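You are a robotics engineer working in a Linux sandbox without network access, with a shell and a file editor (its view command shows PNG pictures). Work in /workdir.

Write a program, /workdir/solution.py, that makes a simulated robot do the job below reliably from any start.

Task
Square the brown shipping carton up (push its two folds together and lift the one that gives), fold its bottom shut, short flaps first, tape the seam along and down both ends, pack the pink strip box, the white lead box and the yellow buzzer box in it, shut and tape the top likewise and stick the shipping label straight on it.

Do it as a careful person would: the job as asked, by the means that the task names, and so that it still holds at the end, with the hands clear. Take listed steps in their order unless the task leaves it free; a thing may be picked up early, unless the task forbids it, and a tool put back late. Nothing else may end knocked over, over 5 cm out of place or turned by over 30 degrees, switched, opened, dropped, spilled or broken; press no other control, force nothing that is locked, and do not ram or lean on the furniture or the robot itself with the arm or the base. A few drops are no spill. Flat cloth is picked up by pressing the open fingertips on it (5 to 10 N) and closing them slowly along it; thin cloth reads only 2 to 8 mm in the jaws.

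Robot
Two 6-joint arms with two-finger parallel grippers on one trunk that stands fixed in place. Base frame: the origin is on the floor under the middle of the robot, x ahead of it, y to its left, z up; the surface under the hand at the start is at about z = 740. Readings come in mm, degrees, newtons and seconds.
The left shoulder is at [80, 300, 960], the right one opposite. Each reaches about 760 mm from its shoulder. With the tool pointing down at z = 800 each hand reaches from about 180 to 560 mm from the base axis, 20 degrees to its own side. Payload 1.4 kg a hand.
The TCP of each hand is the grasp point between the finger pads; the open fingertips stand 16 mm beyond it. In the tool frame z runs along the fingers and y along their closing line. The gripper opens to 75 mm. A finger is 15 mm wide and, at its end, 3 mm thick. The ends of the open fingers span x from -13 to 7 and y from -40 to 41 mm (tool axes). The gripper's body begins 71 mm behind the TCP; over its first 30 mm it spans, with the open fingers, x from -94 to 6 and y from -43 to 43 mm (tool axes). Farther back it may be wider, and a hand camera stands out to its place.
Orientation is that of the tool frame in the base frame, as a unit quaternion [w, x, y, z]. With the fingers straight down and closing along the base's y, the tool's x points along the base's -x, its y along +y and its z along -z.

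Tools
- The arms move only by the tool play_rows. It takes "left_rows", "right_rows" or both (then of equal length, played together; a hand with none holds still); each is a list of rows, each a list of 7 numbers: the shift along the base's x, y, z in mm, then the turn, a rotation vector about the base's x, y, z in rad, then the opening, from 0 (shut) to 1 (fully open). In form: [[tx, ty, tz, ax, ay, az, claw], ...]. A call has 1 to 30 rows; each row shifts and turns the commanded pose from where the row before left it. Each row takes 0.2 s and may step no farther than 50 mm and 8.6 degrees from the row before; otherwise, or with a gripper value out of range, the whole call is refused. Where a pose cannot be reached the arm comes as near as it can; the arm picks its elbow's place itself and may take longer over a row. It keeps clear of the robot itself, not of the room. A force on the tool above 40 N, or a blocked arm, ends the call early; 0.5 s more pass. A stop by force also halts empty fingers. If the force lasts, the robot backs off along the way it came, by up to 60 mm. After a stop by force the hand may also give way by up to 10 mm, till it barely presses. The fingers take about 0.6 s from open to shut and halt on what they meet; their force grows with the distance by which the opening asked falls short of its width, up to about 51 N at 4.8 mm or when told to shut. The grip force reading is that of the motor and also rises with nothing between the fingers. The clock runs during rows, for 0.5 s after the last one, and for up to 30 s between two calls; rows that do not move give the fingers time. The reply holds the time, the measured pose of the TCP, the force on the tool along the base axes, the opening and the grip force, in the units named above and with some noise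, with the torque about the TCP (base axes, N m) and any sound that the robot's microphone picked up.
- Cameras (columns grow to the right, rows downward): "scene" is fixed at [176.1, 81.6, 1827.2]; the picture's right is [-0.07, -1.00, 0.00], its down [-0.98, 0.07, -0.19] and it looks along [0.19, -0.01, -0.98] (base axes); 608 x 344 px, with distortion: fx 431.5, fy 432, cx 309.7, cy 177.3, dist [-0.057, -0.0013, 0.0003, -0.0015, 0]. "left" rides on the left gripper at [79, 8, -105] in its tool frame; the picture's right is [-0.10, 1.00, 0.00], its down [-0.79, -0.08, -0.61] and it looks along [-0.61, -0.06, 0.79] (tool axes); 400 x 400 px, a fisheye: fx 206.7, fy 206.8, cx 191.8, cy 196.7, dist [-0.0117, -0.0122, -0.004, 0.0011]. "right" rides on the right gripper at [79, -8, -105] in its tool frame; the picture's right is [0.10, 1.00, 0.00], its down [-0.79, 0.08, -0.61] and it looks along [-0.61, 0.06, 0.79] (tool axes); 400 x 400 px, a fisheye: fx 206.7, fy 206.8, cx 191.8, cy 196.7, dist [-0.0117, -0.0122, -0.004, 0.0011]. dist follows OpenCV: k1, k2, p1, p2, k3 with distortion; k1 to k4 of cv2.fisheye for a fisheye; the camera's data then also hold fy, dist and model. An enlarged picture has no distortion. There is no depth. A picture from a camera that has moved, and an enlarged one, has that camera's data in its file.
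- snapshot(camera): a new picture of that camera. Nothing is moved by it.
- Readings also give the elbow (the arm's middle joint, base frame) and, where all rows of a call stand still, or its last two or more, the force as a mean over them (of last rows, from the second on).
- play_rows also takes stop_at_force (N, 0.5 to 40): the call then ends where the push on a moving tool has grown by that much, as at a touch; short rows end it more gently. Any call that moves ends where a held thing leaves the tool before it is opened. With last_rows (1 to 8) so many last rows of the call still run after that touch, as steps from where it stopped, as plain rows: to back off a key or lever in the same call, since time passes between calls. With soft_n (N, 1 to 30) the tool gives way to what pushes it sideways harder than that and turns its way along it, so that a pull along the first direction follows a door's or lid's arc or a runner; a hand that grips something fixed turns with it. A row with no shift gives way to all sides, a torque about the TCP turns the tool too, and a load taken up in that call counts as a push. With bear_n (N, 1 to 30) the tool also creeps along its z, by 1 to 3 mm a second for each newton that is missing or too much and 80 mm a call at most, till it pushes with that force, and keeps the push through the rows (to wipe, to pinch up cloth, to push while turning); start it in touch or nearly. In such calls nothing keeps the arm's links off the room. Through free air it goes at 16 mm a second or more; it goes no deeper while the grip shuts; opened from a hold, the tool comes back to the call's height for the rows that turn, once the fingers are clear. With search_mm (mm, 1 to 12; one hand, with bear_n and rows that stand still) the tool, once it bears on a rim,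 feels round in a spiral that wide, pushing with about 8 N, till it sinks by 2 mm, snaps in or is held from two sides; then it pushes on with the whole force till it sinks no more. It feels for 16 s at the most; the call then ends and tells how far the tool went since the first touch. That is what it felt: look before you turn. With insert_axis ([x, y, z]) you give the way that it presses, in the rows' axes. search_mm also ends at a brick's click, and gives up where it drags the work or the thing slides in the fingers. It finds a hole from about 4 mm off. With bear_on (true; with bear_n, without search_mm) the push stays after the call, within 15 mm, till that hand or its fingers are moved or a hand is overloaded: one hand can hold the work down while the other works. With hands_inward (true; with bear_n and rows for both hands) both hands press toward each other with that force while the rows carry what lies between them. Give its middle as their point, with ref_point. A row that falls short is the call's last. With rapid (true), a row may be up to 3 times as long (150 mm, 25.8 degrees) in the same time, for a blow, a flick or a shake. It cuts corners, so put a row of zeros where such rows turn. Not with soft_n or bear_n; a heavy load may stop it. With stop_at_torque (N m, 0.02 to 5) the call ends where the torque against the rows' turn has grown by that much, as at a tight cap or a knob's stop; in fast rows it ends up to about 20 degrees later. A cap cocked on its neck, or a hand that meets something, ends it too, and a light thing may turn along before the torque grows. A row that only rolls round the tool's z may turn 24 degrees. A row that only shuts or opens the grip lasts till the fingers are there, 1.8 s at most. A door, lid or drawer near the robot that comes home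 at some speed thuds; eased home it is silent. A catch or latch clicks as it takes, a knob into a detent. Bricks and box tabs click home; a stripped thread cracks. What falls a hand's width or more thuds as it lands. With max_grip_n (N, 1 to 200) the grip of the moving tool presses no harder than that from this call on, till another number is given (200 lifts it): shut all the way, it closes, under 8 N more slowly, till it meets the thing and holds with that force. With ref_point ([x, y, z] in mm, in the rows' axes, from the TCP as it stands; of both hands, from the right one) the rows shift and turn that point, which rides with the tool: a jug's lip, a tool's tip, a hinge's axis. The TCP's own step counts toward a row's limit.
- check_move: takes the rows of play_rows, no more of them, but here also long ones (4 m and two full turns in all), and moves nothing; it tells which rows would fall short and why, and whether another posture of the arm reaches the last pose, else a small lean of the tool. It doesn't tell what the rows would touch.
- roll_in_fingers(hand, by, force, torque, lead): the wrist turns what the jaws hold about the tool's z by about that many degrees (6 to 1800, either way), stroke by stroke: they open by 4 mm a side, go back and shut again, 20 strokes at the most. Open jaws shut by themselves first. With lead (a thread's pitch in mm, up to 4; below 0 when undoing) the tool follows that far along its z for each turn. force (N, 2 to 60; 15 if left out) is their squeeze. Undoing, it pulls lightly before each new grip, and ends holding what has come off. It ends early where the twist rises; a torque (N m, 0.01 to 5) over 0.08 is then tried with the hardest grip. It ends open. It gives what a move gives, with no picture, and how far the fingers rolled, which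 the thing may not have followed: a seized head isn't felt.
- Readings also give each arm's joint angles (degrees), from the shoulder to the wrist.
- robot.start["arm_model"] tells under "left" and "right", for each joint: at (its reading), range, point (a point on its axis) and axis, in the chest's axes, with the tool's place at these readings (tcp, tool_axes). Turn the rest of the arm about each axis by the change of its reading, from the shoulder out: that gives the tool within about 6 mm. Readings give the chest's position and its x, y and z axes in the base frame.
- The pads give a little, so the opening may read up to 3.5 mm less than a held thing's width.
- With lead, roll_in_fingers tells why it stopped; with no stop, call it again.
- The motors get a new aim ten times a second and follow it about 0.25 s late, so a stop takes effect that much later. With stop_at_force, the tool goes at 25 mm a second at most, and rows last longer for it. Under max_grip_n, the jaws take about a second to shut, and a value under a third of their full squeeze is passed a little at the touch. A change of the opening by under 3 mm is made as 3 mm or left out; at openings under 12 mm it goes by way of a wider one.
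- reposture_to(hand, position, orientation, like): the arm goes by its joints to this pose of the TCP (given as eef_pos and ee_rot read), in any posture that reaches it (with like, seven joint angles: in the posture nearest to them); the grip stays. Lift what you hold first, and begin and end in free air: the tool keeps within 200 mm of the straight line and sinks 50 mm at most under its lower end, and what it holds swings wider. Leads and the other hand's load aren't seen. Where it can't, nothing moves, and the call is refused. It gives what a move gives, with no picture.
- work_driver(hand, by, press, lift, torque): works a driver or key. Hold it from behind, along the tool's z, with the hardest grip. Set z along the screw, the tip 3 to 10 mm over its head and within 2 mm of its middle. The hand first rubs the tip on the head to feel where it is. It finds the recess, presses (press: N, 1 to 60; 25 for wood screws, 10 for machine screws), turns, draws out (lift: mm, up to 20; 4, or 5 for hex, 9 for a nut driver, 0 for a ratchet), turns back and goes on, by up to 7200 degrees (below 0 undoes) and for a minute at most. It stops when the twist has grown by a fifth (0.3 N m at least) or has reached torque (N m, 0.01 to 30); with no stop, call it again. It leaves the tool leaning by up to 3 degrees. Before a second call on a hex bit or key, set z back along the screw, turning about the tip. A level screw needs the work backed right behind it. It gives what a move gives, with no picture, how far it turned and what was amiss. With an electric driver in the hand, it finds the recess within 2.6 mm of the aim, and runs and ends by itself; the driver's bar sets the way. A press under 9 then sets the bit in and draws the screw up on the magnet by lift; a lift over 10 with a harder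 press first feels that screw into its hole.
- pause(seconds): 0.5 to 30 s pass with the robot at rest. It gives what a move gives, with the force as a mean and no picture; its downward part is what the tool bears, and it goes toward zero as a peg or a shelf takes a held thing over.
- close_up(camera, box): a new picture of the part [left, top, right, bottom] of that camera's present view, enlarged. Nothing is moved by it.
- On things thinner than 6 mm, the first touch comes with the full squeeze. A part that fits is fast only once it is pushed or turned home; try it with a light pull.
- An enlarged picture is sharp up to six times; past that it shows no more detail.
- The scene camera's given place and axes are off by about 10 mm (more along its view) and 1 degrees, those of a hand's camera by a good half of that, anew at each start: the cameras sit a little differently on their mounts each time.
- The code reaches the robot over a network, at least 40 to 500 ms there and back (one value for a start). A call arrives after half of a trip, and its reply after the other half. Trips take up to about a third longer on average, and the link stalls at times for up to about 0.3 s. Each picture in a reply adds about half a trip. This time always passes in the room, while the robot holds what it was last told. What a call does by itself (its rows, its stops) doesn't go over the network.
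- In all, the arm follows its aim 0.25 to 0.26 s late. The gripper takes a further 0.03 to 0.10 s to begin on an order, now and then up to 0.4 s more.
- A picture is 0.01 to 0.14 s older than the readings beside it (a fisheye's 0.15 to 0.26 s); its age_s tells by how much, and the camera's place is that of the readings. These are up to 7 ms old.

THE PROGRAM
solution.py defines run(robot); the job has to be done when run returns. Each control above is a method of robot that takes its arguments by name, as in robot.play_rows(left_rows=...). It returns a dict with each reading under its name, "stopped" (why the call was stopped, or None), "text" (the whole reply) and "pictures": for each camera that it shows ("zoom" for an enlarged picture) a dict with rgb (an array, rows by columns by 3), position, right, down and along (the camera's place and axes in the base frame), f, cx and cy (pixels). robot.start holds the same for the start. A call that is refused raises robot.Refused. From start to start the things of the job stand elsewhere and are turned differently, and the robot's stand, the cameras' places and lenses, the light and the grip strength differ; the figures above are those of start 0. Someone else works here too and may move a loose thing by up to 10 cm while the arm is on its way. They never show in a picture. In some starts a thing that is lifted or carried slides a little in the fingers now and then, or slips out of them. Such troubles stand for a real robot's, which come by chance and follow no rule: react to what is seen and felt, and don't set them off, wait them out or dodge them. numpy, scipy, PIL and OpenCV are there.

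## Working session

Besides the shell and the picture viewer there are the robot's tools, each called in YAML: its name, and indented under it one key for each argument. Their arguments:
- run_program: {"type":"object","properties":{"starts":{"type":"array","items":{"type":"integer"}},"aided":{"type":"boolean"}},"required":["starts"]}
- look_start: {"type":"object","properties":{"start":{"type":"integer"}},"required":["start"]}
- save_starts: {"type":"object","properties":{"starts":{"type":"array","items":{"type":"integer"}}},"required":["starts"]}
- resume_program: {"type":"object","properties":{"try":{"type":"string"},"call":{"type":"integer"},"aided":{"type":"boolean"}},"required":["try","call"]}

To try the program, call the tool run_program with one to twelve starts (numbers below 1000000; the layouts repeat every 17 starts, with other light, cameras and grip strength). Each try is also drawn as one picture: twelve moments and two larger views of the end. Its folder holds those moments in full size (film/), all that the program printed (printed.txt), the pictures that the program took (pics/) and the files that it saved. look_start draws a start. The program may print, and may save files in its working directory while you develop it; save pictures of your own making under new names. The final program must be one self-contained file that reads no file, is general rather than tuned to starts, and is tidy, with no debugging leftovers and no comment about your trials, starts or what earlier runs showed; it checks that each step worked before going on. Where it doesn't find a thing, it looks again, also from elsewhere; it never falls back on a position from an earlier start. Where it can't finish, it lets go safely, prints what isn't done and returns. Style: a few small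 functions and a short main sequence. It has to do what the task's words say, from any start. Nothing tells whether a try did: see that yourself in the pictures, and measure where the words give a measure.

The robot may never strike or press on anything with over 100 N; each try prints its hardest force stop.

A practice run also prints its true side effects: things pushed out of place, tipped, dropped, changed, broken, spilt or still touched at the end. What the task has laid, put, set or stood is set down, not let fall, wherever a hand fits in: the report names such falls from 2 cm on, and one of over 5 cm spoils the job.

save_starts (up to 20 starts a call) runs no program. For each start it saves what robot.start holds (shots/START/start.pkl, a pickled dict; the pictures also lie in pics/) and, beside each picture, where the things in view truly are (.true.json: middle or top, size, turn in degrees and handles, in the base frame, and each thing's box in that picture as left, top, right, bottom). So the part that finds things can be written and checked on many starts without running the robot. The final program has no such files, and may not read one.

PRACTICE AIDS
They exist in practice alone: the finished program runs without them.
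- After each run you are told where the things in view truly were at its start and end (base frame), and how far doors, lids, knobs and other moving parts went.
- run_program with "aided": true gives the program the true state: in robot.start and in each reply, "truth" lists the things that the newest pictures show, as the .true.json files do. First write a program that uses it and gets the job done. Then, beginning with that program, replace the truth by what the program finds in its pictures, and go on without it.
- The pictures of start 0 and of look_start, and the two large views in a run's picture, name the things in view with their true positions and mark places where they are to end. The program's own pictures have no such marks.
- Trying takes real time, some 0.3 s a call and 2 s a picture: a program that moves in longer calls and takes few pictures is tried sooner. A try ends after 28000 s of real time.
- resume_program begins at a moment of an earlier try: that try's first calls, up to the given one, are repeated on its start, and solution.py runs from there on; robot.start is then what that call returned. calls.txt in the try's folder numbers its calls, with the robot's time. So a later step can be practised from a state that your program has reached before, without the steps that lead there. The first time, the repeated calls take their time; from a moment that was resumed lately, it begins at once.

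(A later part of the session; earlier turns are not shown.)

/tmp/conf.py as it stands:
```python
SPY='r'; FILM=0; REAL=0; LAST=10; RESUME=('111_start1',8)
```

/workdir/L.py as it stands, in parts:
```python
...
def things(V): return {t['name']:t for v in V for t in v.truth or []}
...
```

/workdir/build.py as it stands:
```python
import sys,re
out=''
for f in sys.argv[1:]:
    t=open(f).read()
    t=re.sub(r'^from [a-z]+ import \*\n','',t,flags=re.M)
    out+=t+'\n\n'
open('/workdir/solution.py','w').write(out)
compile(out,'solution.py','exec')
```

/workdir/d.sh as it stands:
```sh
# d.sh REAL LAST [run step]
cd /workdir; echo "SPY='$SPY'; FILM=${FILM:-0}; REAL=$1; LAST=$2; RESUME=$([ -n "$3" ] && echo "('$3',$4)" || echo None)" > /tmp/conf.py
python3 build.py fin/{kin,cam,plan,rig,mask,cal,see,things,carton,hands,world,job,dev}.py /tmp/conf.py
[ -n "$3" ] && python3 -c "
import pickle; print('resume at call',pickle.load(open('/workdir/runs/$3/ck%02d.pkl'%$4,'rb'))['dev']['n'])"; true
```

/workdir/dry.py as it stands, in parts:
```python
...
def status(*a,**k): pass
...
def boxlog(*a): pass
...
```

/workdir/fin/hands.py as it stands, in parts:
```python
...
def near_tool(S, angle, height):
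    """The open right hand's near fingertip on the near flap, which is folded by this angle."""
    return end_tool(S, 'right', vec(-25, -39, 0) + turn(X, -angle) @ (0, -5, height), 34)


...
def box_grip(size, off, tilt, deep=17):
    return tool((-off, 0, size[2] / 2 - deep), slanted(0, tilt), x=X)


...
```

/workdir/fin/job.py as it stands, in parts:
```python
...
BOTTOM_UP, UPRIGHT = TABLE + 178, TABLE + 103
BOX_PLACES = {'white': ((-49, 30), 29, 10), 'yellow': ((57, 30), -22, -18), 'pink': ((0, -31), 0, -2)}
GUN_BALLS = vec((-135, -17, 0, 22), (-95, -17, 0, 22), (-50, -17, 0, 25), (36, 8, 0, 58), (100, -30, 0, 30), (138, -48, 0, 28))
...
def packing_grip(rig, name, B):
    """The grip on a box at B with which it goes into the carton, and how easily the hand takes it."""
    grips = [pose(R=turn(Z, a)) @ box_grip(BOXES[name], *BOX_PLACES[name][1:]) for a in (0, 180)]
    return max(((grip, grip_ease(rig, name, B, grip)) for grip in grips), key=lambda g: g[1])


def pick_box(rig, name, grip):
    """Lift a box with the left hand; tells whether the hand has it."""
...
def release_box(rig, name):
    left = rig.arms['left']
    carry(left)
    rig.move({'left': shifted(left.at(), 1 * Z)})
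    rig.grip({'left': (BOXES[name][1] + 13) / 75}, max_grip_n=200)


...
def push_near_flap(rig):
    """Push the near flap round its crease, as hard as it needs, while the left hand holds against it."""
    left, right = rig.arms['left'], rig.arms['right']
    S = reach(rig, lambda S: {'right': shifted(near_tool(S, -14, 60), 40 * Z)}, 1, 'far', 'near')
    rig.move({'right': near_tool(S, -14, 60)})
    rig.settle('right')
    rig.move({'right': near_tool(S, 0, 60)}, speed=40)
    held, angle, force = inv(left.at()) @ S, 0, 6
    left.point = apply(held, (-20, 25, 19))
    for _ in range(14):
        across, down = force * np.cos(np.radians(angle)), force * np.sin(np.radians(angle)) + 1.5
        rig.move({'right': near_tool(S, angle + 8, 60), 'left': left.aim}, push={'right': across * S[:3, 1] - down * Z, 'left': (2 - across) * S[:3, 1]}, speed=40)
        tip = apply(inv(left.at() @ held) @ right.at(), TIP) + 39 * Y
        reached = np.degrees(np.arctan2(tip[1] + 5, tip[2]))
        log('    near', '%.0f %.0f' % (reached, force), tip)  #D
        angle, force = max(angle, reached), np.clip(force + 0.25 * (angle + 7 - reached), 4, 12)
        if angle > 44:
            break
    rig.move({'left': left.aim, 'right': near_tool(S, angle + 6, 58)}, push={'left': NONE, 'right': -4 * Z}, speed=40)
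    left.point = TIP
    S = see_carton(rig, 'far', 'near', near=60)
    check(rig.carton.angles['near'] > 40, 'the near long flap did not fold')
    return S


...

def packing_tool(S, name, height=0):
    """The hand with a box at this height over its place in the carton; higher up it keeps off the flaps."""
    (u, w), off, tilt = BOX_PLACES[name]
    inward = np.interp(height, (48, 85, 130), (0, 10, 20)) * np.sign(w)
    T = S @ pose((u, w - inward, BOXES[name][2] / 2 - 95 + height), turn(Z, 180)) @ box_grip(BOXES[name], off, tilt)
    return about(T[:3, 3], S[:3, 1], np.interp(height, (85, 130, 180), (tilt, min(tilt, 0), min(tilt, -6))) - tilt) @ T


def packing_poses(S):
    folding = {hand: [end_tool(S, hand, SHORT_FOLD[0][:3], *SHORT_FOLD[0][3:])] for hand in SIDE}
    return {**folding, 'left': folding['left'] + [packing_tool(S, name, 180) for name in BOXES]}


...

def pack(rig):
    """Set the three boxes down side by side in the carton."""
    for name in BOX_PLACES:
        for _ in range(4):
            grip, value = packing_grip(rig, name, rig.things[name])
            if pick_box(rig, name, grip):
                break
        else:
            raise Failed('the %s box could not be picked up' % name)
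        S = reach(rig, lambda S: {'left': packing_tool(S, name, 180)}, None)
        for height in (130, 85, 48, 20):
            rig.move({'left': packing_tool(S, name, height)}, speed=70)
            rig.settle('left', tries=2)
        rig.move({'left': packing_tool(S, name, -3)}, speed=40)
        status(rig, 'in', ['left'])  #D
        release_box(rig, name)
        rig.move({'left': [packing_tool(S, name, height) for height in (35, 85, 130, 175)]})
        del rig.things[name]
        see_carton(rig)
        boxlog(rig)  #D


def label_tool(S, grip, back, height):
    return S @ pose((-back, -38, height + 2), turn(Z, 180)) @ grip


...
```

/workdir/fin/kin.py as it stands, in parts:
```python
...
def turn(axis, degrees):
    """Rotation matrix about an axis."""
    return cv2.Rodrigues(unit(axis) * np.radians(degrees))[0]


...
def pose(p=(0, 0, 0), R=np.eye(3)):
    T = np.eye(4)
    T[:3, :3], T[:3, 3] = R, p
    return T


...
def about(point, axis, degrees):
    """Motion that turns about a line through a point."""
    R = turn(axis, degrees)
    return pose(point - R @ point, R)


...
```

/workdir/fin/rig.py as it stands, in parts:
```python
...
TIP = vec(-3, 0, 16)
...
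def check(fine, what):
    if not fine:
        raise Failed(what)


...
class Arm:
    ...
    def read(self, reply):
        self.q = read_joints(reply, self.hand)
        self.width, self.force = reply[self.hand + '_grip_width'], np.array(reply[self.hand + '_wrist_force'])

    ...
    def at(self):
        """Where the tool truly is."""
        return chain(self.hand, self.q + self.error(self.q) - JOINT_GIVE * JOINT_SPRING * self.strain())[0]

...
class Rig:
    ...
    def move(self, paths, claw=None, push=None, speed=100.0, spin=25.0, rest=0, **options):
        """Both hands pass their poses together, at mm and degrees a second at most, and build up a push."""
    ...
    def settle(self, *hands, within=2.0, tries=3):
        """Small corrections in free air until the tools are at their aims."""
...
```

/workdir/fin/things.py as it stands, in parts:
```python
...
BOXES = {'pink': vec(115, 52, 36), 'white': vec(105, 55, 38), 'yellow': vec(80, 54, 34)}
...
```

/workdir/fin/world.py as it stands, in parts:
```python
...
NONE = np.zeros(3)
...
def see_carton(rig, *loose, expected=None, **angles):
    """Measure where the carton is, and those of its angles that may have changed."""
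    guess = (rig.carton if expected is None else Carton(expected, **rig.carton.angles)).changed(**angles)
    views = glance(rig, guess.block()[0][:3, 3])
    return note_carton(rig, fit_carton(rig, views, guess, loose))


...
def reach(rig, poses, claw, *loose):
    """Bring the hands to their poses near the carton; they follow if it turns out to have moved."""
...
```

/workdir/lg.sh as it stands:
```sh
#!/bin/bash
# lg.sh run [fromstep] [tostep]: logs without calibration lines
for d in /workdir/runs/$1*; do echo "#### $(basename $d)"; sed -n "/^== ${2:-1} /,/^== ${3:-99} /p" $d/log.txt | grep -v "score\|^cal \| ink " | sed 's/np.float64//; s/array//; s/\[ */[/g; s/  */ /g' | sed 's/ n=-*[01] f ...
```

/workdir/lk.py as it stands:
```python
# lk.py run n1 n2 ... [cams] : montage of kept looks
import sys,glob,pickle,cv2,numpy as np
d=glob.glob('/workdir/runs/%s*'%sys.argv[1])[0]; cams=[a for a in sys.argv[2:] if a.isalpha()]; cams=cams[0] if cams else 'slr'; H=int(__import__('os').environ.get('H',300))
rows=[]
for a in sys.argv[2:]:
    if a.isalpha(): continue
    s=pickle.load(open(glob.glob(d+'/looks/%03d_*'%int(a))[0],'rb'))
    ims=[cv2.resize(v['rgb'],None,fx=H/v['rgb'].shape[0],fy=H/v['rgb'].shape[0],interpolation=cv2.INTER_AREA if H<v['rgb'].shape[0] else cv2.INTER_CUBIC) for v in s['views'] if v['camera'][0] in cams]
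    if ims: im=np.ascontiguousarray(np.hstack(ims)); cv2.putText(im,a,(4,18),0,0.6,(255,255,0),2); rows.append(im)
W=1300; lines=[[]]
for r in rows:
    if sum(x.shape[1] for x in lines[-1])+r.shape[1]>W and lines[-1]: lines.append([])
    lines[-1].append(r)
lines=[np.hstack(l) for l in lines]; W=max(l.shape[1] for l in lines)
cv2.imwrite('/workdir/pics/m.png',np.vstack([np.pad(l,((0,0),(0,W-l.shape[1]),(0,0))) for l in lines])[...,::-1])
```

```bash
cd /workdir && W=200 ./lg.sh 111 6 | tail -52
```

```text
 #20 t355 slr [410. -53.7 916.8] yaw 0.4 tip 0 w=87 n=-1 f=68 l=87 r=92 | guess off [-1.4 0. ] -1
 near 16 6 [-22.7 12.1 58. ]
 near 19 4 [-23. 14.5 57.4]
 near 20 5 [-23.3 16.2 57. ]
 near 20 6 [-22.6 15.6 57. ]
 near 24 8 [-23.4 19.8 56. ]
 near 35 9 [-22.7 31.2 51.5]
 near 49 8 [-22.6 43.3 42.1]
 near 55 7 [-23. 49.7 38.1]
 near 55 7 [-22.8 49.9 38.8]
 near 55 9 [-22.8 48.7 37.3]
 near 54 10 [-22.7 48. 37.9]
 near 54 12 [-22.3 48.2 38.3]
 near 54 14 [-22.3 47.2 37.4]
 near 54 16 [-23.4 47.3 38. ]
 near 54 16 [-23.4 47.3 38. ]
 near 54 16 [-23.4 47.3 38. ]
 near 54 16 [-22.7 46.7 37.1]
 near 54 16 [-22.7 46.7 37.1]
 near 54 16 [-21.8 47.7 37.8]
 near 54 16 [-22. 48.1 37.9]
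STOP stopped in row 2 (right hand): the force on the tool passed its limit at 40 N (the readings are from after the stop); the commanded pose is now the measured one
 #21 t379 slr [414.7 -55. 916.8] yaw 1.4 tip 0 w=90 n=66 f=70 l=88 r=89 legs [2. -2. 0. -1.] | guess off [-4.7 1.3] -1
 #22 t386 slr [412. -55.3 916.8] yaw 1.6 tip 0 w=90 n=90 f=89 l=90 r=90 legs [2. 1. 0. -1.] | guess off [2.6 0.3] -0
 #23 t390 slr [409.3 -69.2 916.8] yaw 1.8 tip 0 w=89 n=47 f=47 l=87 r=87 | guess off [2.7 13.9] -0
== 7 tape_seam call 342 t390
site (-20, 0, 0) worth 10
 #24 t401 slr [409.4 -69.3 916.8] yaw 1.8 tip 0 w=89 n=47 f=47 l=87 r=87 | guess off [-0. 0.] 0
 slid t410 l at [346.6 52.3 906.1] err [3.3 -6.9 5.6] 2.4deg F [-1.9 3.9 -0.2] w 55.7
 slid t410 r at [391.4 -194.1 900.4] err [-1.6 5.1 -0.1] 1.5deg F [2.1 -3.3 -1.3] w 56.0
 #25 t412 slr [371.3 -70.9 916.8] yaw 45.2 tip 0 w=87 n=47 f=46 l=89 r=89 | guess off [-1.3 0.9] -0
gun stand (0, 0, 40) 10
 #26 t423 gun [533. -469.] 0 err [-0.2 0.3] 0.5 ['s', 'r']
 gun t434 r at [479.5 -487.4 788.3] err [4.2 -1. -4.7] 0.4deg F [-0.3 -1.3 -5.6] w 21.8
 #27 t453 gun [539. -469.] 39 err [4.7 -1.6] -0.2 ['s', 'r']
 gun t460 r at [518.6 -511.4 785.2] err [1.1 -2.4 -8.8] 0.2deg F [0.6 0.5 -5.3] w 21.8
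 #28 t469 sl [371.4 -70.9 916.8] yaw 45.2 tip 0 w=87 n=47 f=46 l=89 r=89 | guess off [-0. -0.] -0
 #29 t481 sl [370.2 -73. 916.9] yaw 45.1 tip 0 w=87 n=90 f=90 l=90 r=90 | guess off [1.1 2. ] 0
 ready roller [156.6 0.4 -31.1] F [0.1 0.2 -6.7] w 21.8 grip off [-2.8 -4.2 -1.5]
 up roller [121.4 -2.7 -20.9] F [5.5 -1. -7.5] w 21.8 
 over roller [96.9 -2.1 19. ] F [4.9 2.5 -1.6] w 21.8 
 first half roller [9.4 -1. 11. ] F [3.8 2.1 1.6] w 21.8 grip off [-2.5 -3.5 -2.1]
 second half roller [-98.5 0.9 9.8] F [2.8 -2.5 -2.1] w 21.8 
 edge roller [-104.2 -2.7 9.5] F [3. -2.6 -1.1] w 21.8 
 round roller [-135.1 -0.8 -21.2] F [-0.4 -1.3 -1.6] w 21.8 
 down roller [-123.8 -0.6 -55.5] F [-4.5 -1.8 -0.8] w 21.8 grip off [-5.2 -0.7 -2.6]
 HEARD heard: snap
 cut roller [-129.1 3.2 -53.1] F [-3.8 2.3 -2. ] w 21.8 
 away roller [-154.5 -3.4 -73.7] F [4. -2. -5.3] w 21.8 
 #33 t560 s [367.8 -74.9 916.8] yaw 48.0 tip 0 w=87 n=90 f=90 l=90 r=90 | guess off [2.5 2. ] -3
DONE t560
call 474
```

```bash
cd /workdir && python3 - <<'E'
p='/workdir/fin/job.py'; s=open(p).read()
s=s.replace("np.clip(force + 0.25 * (angle + 7 - reached), 4, 16)\n        if angle > 58:","np.clip(force + 0.25 * (angle + 7 - reached), 4, 12)\n        if angle > 44:")
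s=s.replace("    for _ in range(20):\n        across, down","    for _ in range(14):\n        across, down")
s=s.replace("    rig.move({'left': left.aim}, push={'left': NONE})\n    left.point = TIP\n","    rig.move({'left': left.aim, 'right': near_tool(S, angle + 6, 58)}, push={'left': NONE, 'right': -4 * Z}, speed=40)\n    left.point = TIP\n")
open(p,'w').write(s)
E
ls runs/111_start1/film runs/111_start1/looks | head -40; FILM=0 SPY=r bash d.sh 0 10 111_start1 8
```

```text
runs/111_start1/film:
00_318s.png
01_335s.png
02_354s.png
03_397s.png
04_420s.png
05_442s.png
06_466s.png
07_481s.png
08_501s.png
09_531s.png
10_560s.png
11_560s.png

runs/111_start1/looks:
018_carton.pkl
019_carton.pkl
020_carton.pkl
021_carton.pkl
022_carton.pkl
023_carton.pkl
024_carton.pkl
025_carton.pkl
026_gun.pkl
027_gun.pkl
028_carton.pkl
029_carton.pkl
030_gun_held.pkl
031_gun_held.pkl
032_gun_held.pkl
033_carton.pkl
resume at call 474
```

View /workdir/runs/111_start1/film.png

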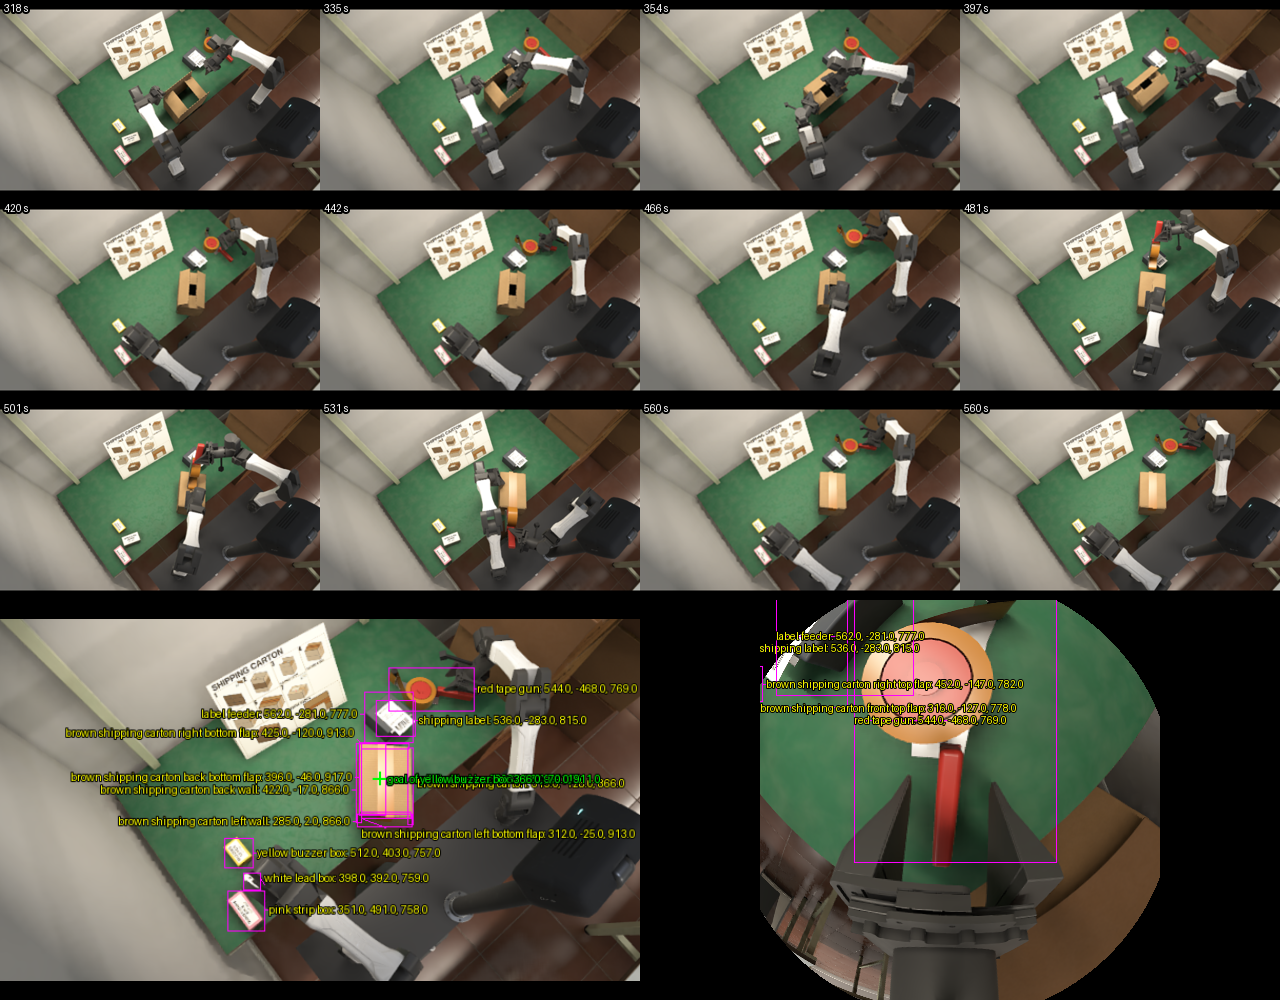

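resume_program:
  try: "111_start1"
  call: 474
  aided: true

```text
start 1: the program ran to its end; ended at 822 s after 240 calls; force stops 1, the hardest at 40 N; side effects: ship carton front top is still touched; picture: runs/112_start1/film.png
truly, at the start (base frame, mm): pink strip box middle [407.0, 228.0, 758.0], turned -69.0 degrees; brown shipping carton inside top [370.0, 24.0, 818.0], turned -85.0 degrees; white lead box middle [398.0, 392.0, 759.0], turned -108.0 degrees; yellow buzzer box middle [522.0, 283.0, 757.0], turned -89.0 degrees; shipping label middle [536.0, -283.0, 815.0], turned -85.0 degrees; brown shipping carton back bottom flap middle [338.0, -129.0, 751.0], turned to 0.0 degrees (shut 90.0, open 0.0); brown shipping carton left bottom flap middle [327.0, 56.0, 748.0], turned to 0.0 degrees (shut 90.0, open 0.0); brown shipping carton left wall middle [412.0, 63.0, 748.0], turned to 2.0 degrees (shut 90.0, open 0.0); brown shipping carton front bottom flap middle [326.0, 21.0, 742.0], turned to 0.0 degrees (shut 90.0, open 0.0); brown shipping carton back wall middle [426.0, -122.0, 751.0], turned to 178.0 degrees (shut 90.0, open 0.0); brown shipping carton left top flap middle [496.0, 69.0, 748.0], turned to 0.0 degrees (shut 90.0, open 0.0); brown shipping carton front top flap middle [503.0, 35.0, 742.0], turned to 0.0 degrees (shut 90.0, open 0.0); brown shipping carton back top flap middle [515.0, -115.0, 751.0], turned to 0.0 degrees (shut 90.0, open 0.0); label feeder middle [562.0, -281.0, 777.0], turned -85.0 degrees
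truly, at the end (base frame, mm): brown shipping carton middle [434.0, 74.0, 792.0], turned -86.0 degrees; pink strip box middle [314.0, 54.0, 773.0], turned -84.0 degrees; brown shipping carton inside top [357.0, 68.0, 748.0], turned -86.0 degrees; white lead box middle [374.0, 110.0, 766.0], turned 95.0 degrees; yellow buzzer box middle [383.0, 12.0, 764.0], turned -85.0 degrees; shipping label middle [536.0, -283.0, 815.0], turned -85.0 degrees; brown shipping carton left top flap middle [354.0, 143.0, 857.0], turned to 62.1 degrees (shut 90.0, open 0.0); brown shipping carton front top flap middle [438.0, 74.0, 881.0], turned to -5.8 degrees (shut 90.0, open 0.0); brown shipping carton right top flap middle [361.0, -13.0, 857.0], turned to 62.4 degrees (shut 90.0, open 0.0); brown shipping carton left wall middle [350.0, 177.0, 793.0], turned to 87.4 degrees (shut 90.0, open 0.0); brown shipping carton right wall middle [365.0, -46.0, 792.0], turned to 87.4 degrees (shut 90.0, open 0.0); brown shipping carton back top flap middle [280.0, 57.0, 881.0], turned to -1.4 degrees (shut 90.0, open 0.0); brown shipping carton front bottom flap middle [396.0, 71.0, 742.0], turned to 90.0 degrees (shut 90.0, open 0.0); brown shipping carton right bottom flap middle [361.0, -8.0, 745.0], turned to 89.7 degrees (shut 90.0, open 0.0); brown shipping carton back wall middle [281.0, 57.0, 792.0], turned to 92.6 degrees (shut 90.0, open 0.0); brown shipping carton back bottom flap middle [319.0, 59.0, 742.0], turned to 90.0 degrees (shut 90.0, open 0.0)
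truly, parts that move: brown shipping carton back bottom flap turns from 90 (shut) to 0 (open) degrees: 0 at the start, -1.6 to 90.3 on the way, 90 at the end; brown shipping carton left bottom flap turns from 90 (shut) to 0 (open) degrees: 0 at the start, 0 to 91.5 on the way, 89.7 at the end; brown shipping carton left wall turns from 90 (shut) to 0 (open) degrees: 2 at the start, 2 to 89.8 on the way, 87.4 at the end; brown shipping carton front bottom flap turns from 90 (shut) to 0 (open) degrees: 0 at the start, -1.5 to 90.3 on the way, 90 at the end; brown shipping carton back wall turns from 90 (shut) to 0 (open) degrees: 178 at the start, 90.2 to 178 on the way, 92.6 at the end; brown shipping carton left top flap turns from 90 (shut) to 0 (open) degrees: 0 at the start, -1.5 to 120.7 on the way, 62.1 at the end; brown shipping carton front top flap turns from 90 (shut) to 0 (open) degrees: 0 at the start, -7.5 to 2.6 on the way, -5.8 at the end; brown shipping carton back top flap turns from 90 (shut) to 0 (open) degrees: 0 at the start, -2.1 to 2.4 on the way, -1.4 at the end
```

```bash
cd /workdir && W=200 ./lg.sh 112 8 | tail -52
```

```text
#### 112_start1
== 8 turn_over call 474 t560
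site (0, 0, 0) worth 9
 #34 t575 slr [367.8 -74.9 916.8] yaw 48.0 tip 0 w=87 n=90 f=90 l=90 r=90 | guess off [0. 0.] -0
 slid t585 l at [475.5 115. 892.9] err [-4.8 2.1 -7.7] 1.5deg F [1.6 4.6 4. ] w 56.3
 slid t585 r at [358.6 -118.8 904.2] err [14.4 -7.6 3.6] 4.1deg F [3.2 -6.2 3.1] w 56.0
 #35 t587 slr [422.8 -5.3 916.8] yaw 4.2 tip 0 w=87 n=90 f=90 l=90 r=90 | guess off [-7.8 5.3] -4
 #36 t593 slr [422.8 -5.3 916.8] yaw 4.2 tip 0 w=87 n=90 f=90 l=90 r=90 | guess off [-0. 0.] 0
 slid t601 l at [470.3 114.4 894.5] err [-10. 1.5 -6.2] 2.4deg F [6.1 4.2 1.9] w 56.3
 slid t601 r at [353.9 -115.7 903.5] err [9.8 -4.5 2.9] 2.3deg F [-2.7 -6. 3.7] w 56.0
 #37 t604 slr [414.3 -6.3 916.8] yaw 1.6 tip 0 w=87 n=90 f=90 l=90 r=90 | guess off [0.7 6.3] -2
 #38 t614 slr [414.3 -6.3 916.8] yaw 1.6 tip 0 w=87 n=90 f=90 l=90 r=90 | guess off [0. -0.] 0
 tipped t624 l at [421.6 127.8 854.4] err [1.8 -2.5 8.7] 2.1deg F [-3.1 7.3 3.6] w 56.0
 tipped t624 r at [423.4 -131.1 855. ] err [3.5 -0.8 9.2] 1.1deg F [-2.4 -7.4 3.5] w 55.7
 #39 t626 slr [359.3 -3.9 818.2] yaw 1.1 tip 0 w=93 legs [90. 90. 90. 90.] | guess off [5.2 3.9] -1
site (-10, 20, 0) worth 9
 #40 t642 sl [359.2 -3.9 818.4] yaw 1.1 tip 0 w=93 legs [90. 90. 90. 90.] | guess off [0.1 1. ] -0
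 lip t648 l at [377.6 6.2 946.1] err [-2.9 0.2 0.8] 1.1deg F [-0.4 0.6 -1.9] w 2.5
 stood t656 l at [450.3 71.2 897.7] err [-1.7 1.2 -0.3] 0.5deg F [-5.6 2.4 2.5] w 2.5
 #41 t660 sl [370.1 62.5 842.8] yaw -0.1 tip 0 w=93 n=1 f=-4 l=-1 r=0 legs [90. 90. 90. 90.] | guess off [4.9 2.5] 0
== 9 pack call 563 t660
 #42 t670 white [402. 389.] 71 err [1.6 -0.2] -0.3 ['s', 'l']
 grip t678 l at [409. 417.1 774.6] err [-2.5 0.7 -2.7] 0.6deg F [-2.4 -1.4 2.1] w 54.0
 #43 t689 sl [370.1 62.5 842.8] yaw -0.1 tip 0 w=93 n=1 f=-4 l=-1 r=0 legs [90. 90. 90. 90.] | guess off [0. 0.] 0
 in t701 l at [403.1 79.3 792.4] err [3. -3.4 10.1] 2.1deg F [-0.2 -0.5 1.9] w 54.0
 #44 t706 sl [385.3 63.4 842.8] yaw -1.1 tip 0 w=93 n=1 f=-4 l=-1 r=0 legs [90. 90. 90. 90.] | guess off [-15.2 -0.9] 1
 boxes pink [-425. -39. -85.] 0 tilt 0 white [-42. 18. -77.] 90 tilt 0 yello [-339. 123. -86.] 1 tilt 0
 #46 t712 yellow [517. 400.] 0 err [2.8 0.4] -0.1 ['s', 'l']
 grip t720 l at [487.9 399.7 772.1] err [0.2 -0.1 0.8] 0.5deg F [-4.8 -1.8 1.6] w 52.9
 #47 t730 sl [385.3 63.5 842.8] yaw -1.1 tip 0 w=93 n=1 f=-4 l=-1 r=0 legs [90. 90. 90. 90.] | guess off [-0. -0.] 0
 in t742 l at [412.5 37. 780.4] err [-2.3 1.3 4.1] 0.4deg F [-0.4 1.3 2.9] w 53.2
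 #48 t747 sl [393.3 62.4 842.8] yaw 0.9 tip 0 w=93 n=1 f=-6 l=-2 r=0 legs [90. 90. 90. 90.] | guess off [-8. 1.] -2
 boxes pink [-427. -32. -85.] 0 tilt 0 white [-43. 17. -77.] 92 tilt 0 yello [54. 21. -79.] -88 tilt 0
 #50 t755 pink [357. 488.] -1 err [2.2 -0.7] -0.3 ['s', 'l']
 grip t763 l at [350.8 487. 774.2] err [-2.2 -1. -0.7] 0.5deg F [-2.2 0.1 1.3] w 51.0
 #51 t771 sl [393.3 62.4 842.8] yaw 1.0 tip 0 w=93 n=1 f=-6 l=-2 r=0 legs [90. 90. 90. 90.] | guess off [0. -0.] -0
 in t784 l at [361.9 62.8 816.3] err [-0.3 -2.6 36.4] 1.2deg F [-1.2 -1.7 19.3] w 51.0
 #52 t789 sl [375. 64.5 842.8] yaw 1.6 tip 0 w=93 n=-1 f=-6 l=-1 r=0 legs [90. 90. 90. 90.] | guess off [18.3 -2.1] -1
 boxes pink [8. -44. -70.] -86 tilt 90 white [-43. 20. -77.] 93 tilt 0 yello [55. 21. -79.] -87 tilt 0
== 10 fold_top_short_flaps call 686 t789
 #54 t798 slr [375. 64.5 842.8] yaw 1.6 tip 0 w=93 n=-1 f=-6 l=-1 r=0 legs [90. 90. 90. 90.] | guess off [-0. -0.] 0
 short t809 l at [368.2 132.9 825.7] err [-4.7 -7.9 -0.2] 2.1deg F [-0.8 -3.1 4.6] w 0.0
 short t809 r at [376.2 -3.7 822.8] err [-0.7 1.3 -3.1] 0.4deg F [-0.4 2.3 4.3] w 0.0
 #55 t813 slr [358.8 63.1 842.8] yaw 2.8 tip 0 w=93 n=-1 f=-6 l=62 r=62 legs [90. 90. 90. 90.] | guess off [16.1 4.8] -1
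 #56 t819 slr [358.8 63.1 842.8] yaw 2.8 tip 0 w=93 n=-1 f=-6 l=62 r=62 legs [90. 90. 90. 90.] | guess off [0. -0.] 0
 far flap t822 l at [437.7 170.5 901.6] err [0.9 -0.7 2. ] 0.9deg F [-2.2 -0.6 -1.2] w 2.5
DONE t822
call 714
```

```bash
cd /workdir && cat fin/things.py; H=300 python3 lk.py 112 45 49 53 l
```

```text
from see import *

BOXES = {'pink': vec(115, 52, 36), 'white': vec(105, 55, 38), 'yellow': vec(80, 54, 34)}
LABEL, LABEL_HEIGHT = vec(114, 76, 0), 75
FLAT = vec(374, 255, 10)
SOLID = {'grey': 1, 'pink': 1, 'yellow': 1, 'tape': 1, 'green': -1, 'card': -0.6}
CARD = {'card': 1, 'tape': 0.6, 'green': -1, 'grey': -0.5, 'pink': -0.2, 'yellow': -0.5, 'red': -0.5}
ROLL = {'red': 1, 'tape': 1, 'pink': 0.5, 'green': -1, 'grey': -0.6, 'card': -0.3}
RED = {'red': 1, 'pink': 0.3, 'tape': -1, 'green': -1, 'grey': -0.6, 'card': -1, 'yellow': -1}
PAPER = {'white': 2, 'grey': -1, 'green': -1, 'card': -1}
GUN_PARTS = np.array([[(36 + 35 * np.cos(a), 10.5 + 35 * np.sin(a), 24) for a in np.arange(32) * np.pi / 16], block(vec(126, 17.5, 26), (-86, -17, 0))])


def area(height, near, edge, reach=170, step=4.0):
    """A level grid round a pose, or over the whole table, which begins at x = edge."""
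    if near is None:
        return lattice(pose((edge + 340, -70, TABLE + height)), (380, 720), step)
    return lattice(pose((*near[:2, 3], TABLE + height)), (reach, reach), step)


def find_table(views):
    """The x of the table's near edge and the y of its left edge."""
    grid = lattice(pose((450, 0, TABLE)), (450, 950), 5)
    green = cv2.morphologyEx((overhead(views, {'green': 1}, grid) > 0.5).astype(np.uint8), cv2.MORPH_OPEN, np.ones((7, 7)))
    spots = grid[green > 0]
    return np.percentile(spots[np.abs(spots[:, 1]) < 300, 0], 0.5), np.percentile(spots[spots[:, 0] < 550, 1], 99.5)


def find_leaflet(marks):
    """The block behind the leaflet's printed face."""
    spots = marks[(marks[:, 2] > TABLE + 90) & (marks[:, 2] < TABLE + 290) & (marks[:, 0] > 480)]
    for most in (60, 25, 10, 5):
        plane = np.linalg.lstsq(np.c_[spots[:, 1:] - (0, TABLE), np.ones(len(spots))], spots[:, 0], rcond=None)[0]
        spots = spots[np.abs(np.c_[spots[:, 1:] - (0, TABLE), np.ones(len(spots))] @ plane - spots[:, 0]) < most]
    y = np.percentile(spots[:, 1], (1, 99)).mean()
    foot = pose((plane[2] + plane[0] * y, y, TABLE), turn(Z, -np.degrees(np.arctan(plane[0]))) @ turn(Y, np.degrees(np.arctan(plane[1]))))
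    return foot @ pose((100, 0, 130)), vec(100, 235, 180)


def find_box(views, near, edge, name):
    size, grid = BOXES[name], area(BOXES[name][2], near, edge)
    hues = {hue: 5 if hue == name else -4 for hue in ('pink', 'yellow', 'tape', 'red')}
    if name == 'white':
        hues.update(white=1, card=-2)
    layers = [(overhead(views, SOLID, grid), oblong(size, 16), 85), (overhead(views, hues, grid), oblong(size + 12), 75)]
    T, score = best_place(grid, layers, range(0, 180, 12))
    log('   ', name, 'score %.2f' % score)  #D
    if score > 1.3:
        return fit_outline(views, shifted(T, -size[2] / 2 * Z), [block(size)], SOLID)


def find_flat(views, near, edge):
    """The flat carton's middle, with x from its short panel to its printed one."""
    grid = area(FLAT[2], near, edge - 60, 330)
    T, score = best_place(grid, [(overhead(views, CARD, grid), oblong(FLAT, 20), 250)], range(0, 180, 6))
    log('    flat score %.2f' % score)  #D
    if score > 0.8:
        T = fit_outline(views, shifted(T, -FLAT[2] / 2 * Z), tiles(FLAT, (7, 5, 1)), CARD)
        if near is not None:
            return slid(T, (0, 0, 180 * (T[:3, 0] @ near[:3, 0] < 0)))
        ink = 0
        for view in best_views(views, T[:3, 3], 10):
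            strip = lattice(shifted(T, 7 * Z), (150, 28), 1.5)
            dark = cv2.morphologyEx(resample(view, view.rgb[..., 1], strip), cv2.MORPH_BLACKHAT, np.ones((9, 9)))
            seen = cv2.erode(resample(view, view.free * (colours(view)['card'] > 0.3), strip), np.ones((5, 5)))
            ink += seen[:, -60:].mean() * seen[:, :60].mean() * ((dark * seen)[:, -60:].mean() - (dark * seen)[:, :60].mean())
        log('    ink %.1f' % ink)  #D
        return slid(T, (0, 0, 180 * (ink < 0)))


def find_gun(views, near, edge):
    grid = area(45, near, edge - 60, 260)
    layers = [(overhead(views, ROLL, grid), oblong((96, 96), 18, (36, 8)), 130), (overhead(views, {'red': 1}, grid), oblong((120, 28), 0, (-90, -17)), 160)]
    T, score = best_place(grid, layers, range(0, 360, 8))
    log('    gun score %.2f' % score)  #D
    if score > 1.0:
        return fit_outline(views, shifted(T, -16 * Z), GUN_PARTS, RED)


def find_label(views, near, edge):
    """The label's middle, with x from its free end into the feeder."""
    grid = area(LABEL_HEIGHT, near, edge)
    feeder = overhead(views, {'grey': 2, 'white': -2}, grid)
    T, score = best_place(grid, [(overhead(views, PAPER, grid), oblong(LABEL, 14), 85), (feeder, oblong((118, 118), 0, (25, 0)), 110)], range(0, 360, 8))
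    log('    label score %.2f' % score)  #D
    if score > 1.5:
        return fit_outline(views, T, [block(LABEL)], PAPER)


FINDERS = {'flat': find_flat, 'gun': find_gun, 'label': find_label, **{name: partial(find_box, name=name) for name in BOXES}}
```

View /workdir/pics/m.png

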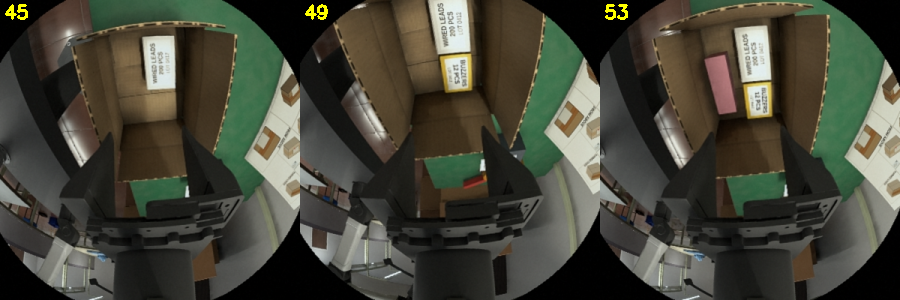

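```bash
cd /workdir && python3 - <<'E'
p='/workdir/fin/job.py'; s=open(p).read()
s=s.replace("BOX_PLACES = {'white': ((-49, 30), 29, 10), 'yellow': ((57, 30), -22, -18), 'pink': ((0, -31), 0, -2)}","BOX_PLACES = {'white': ((-52, 14), 34, 10), 'yellow': ((61, 14), -26, -18), 'pink': ((0, -12), 0, -2)}")
a=s.index("def packing_tool"); b=s.index("def packing_poses")
s=s[:a]+'''def packing_tool(S, name, height=0):
    """The hand with a box at this height over its place in the carton; it leans, as it is wider than the box."""
    (along, lean), off, tilt = BOX_PLACES[name]
    aside = np.sign(lean) * np.interp(height, (48, 130), (16, 6))
    T = S @ pose((along, aside, BOXES[name][2] / 2 - 92 + height), turn(Z, 180)) @ box_grip(BOXES[name], off, tilt)
    T = about(T[:3, 3], S[:3, 1], np.interp(height, (85, 130, 180), (tilt, min(tilt, 0), min(tilt, -6))) - tilt) @ T
    return about(T[:3, 3] + 72 * Z, S[:3, 0], lean * np.interp(height, (48, 130), (1, 0))) @ T


'''+s[b:]
a=s.index("def pack(rig)"); b=s.index("def label_tool")
s=s[:a]+'''def lower_box(rig, name):
    """Lower the held box to the carton's floor; tells whether it got there."""
    left = rig.arms['left']
    S = reach(rig, lambda S: {'left': packing_tool(S, name, 180)}, None)
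    for height in (130, 85, 48, 22, -2):
        rig.move({'left': packing_tool(S, name, height)}, speed=70 if height > 30 else 35)
        rig.settle('left', tries=2 if height > 0 else 0)
        status(rig, 'down %d' % height, ['left'])  #D
        if left.at()[2, 3] > left.aim[2, 3] + 13:
            rig.move({'left': [packing_tool(S, name, back) for back in (48, 85, 130, 180) if back > height]})
            return False
    release_box(rig, name)
    rig.move({'left': [packing_tool(S, name, height) for height in (35, 85, 130, 175)]})
    return True


def pack(rig):
    """Set the three boxes down side by side in the carton."""
    for name in BOX_PLACES:
        check(any(pick_box(rig, name, packing_grip(rig, name, rig.things[name])[0]) for _ in range(4)), 'the %s box could not be picked up' % name)
        check(any(lower_box(rig, name) for _ in range(3)), 'the %s box does not go into the carton' % name)
        del rig.things[name]
        see_carton(rig)
        boxlog(rig)  #D


'''+s[b:]
open(p,'w').write(s)
E
FILM=0 SPY=r bash d.sh 0 15 112_start1 9
```

```text
resume at call 563
```

resume_program:
  try: "112_start1"
  call: 563
  aided: true

```text
start 1: the program ran to its end; ended at 1166 s after 433 calls; force stops 1, the hardest at 40 N; side effects: none; picture: runs/113_start1/film.png
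truly, at the start (base frame, mm): pink strip box middle [407.0, 228.0, 758.0], turned -69.0 degrees; brown shipping carton inside top [370.0, 24.0, 818.0], turned -85.0 degrees; white lead box middle [398.0, 392.0, 759.0], turned -108.0 degrees; yellow buzzer box middle [522.0, 283.0, 757.0], turned -89.0 degrees; shipping label middle [536.0, -283.0, 815.0], turned -85.0 degrees; brown shipping carton back bottom flap middle [338.0, -129.0, 751.0], turned to 0.0 degrees (shut 90.0, open 0.0); brown shipping carton left bottom flap middle [327.0, 56.0, 748.0], turned to 0.0 degrees (shut 90.0, open 0.0); brown shipping carton left wall middle [412.0, 63.0, 748.0], turned to 2.0 degrees (shut 90.0, open 0.0); brown shipping carton front bottom flap middle [326.0, 21.0, 742.0], turned to 0.0 degrees (shut 90.0, open 0.0); brown shipping carton back wall middle [426.0, -122.0, 751.0], turned to 178.0 degrees (shut 90.0, open 0.0); brown shipping carton left top flap middle [496.0, 69.0, 748.0], turned to 0.0 degrees (shut 90.0, open 0.0); brown shipping carton front top flap middle [503.0, 35.0, 742.0], turned to 0.0 degrees (shut 90.0, open 0.0); brown shipping carton back top flap middle [515.0, -115.0, 751.0], turned to 0.0 degrees (shut 90.0, open 0.0); label feeder middle [562.0, -281.0, 777.0], turned -85.0 degrees
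truly, at the end (base frame, mm): brown shipping carton middle [484.0, 27.0, 792.0], turned -84.0 degrees; shipping label middle [372.0, 17.0, 845.0], turned 6.0 degrees; brown shipping carton left top flap middle [402.0, 89.0, 839.0], turned to 90.0 degrees (shut 90.0, open 0.0); brown shipping carton left wall middle [396.0, 127.0, 792.0], turned to 87.5 degrees (shut 90.0, open 0.0); brown shipping carton right top flap middle [413.0, -58.0, 839.0], turned to 90.0 degrees (shut 90.0, open 0.0); brown shipping carton right wall middle [419.0, -96.0, 792.0], turned to 87.5 degrees (shut 90.0, open 0.0); label feeder middle [562.0, -281.0, 777.0], turned -85.0 degrees; red tape gun middle [539.0, -467.0, 769.0], turned 0.0 degrees; brown shipping carton back top flap middle [369.0, 9.0, 843.0], turned to 90.3 degrees (shut 90.0, open 0.0); brown shipping carton front top flap middle [446.0, 23.0, 843.0], turned to 90.2 degrees (shut 90.0, open 0.0); brown shipping carton back wall middle [331.0, 5.0, 792.0], turned to 92.5 degrees (shut 90.0, open 0.0)
truly, parts that move: brown shipping carton back bottom flap turns from 90 (shut) to 0 (open) degrees: 0 at the start, 0 to 90.3 on the way, 90 at the end; brown shipping carton left bottom flap turns from 90 (shut) to 0 (open) degrees: 0 at the start, 0 to 90 on the way, 89.7 at the end; brown shipping carton left wall turns from 90 (shut) to 0 (open) degrees: 2 at the start, 2 to 87.5 on the way, 87.5 at the end; brown shipping carton front bottom flap turns from 90 (shut) to 0 (open) degrees: 0 at the start, 0 to 90.2 on the way, 90 at the end; brown shipping carton back wall turns from 90 (shut) to 0 (open) degrees: 178 at the start, 92.5 to 178 on the way, 92.5 at the end; brown shipping carton left top flap turns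 from 90 (shut) to 0 (open) degrees: 0 at the start, -3.5 to 124.2 on the way, 90 at the end; brown shipping carton front top flap turns from 90 (shut) to 0 (open) degrees: 0 at the start, -7.5 to 90.3 on the way, 90.2 at the end; brown shipping carton back top flap turns from 90 (shut) to 0 (open) degrees: 0 at the start, -2 to 90.3 on the way, 90.3 at the end
```

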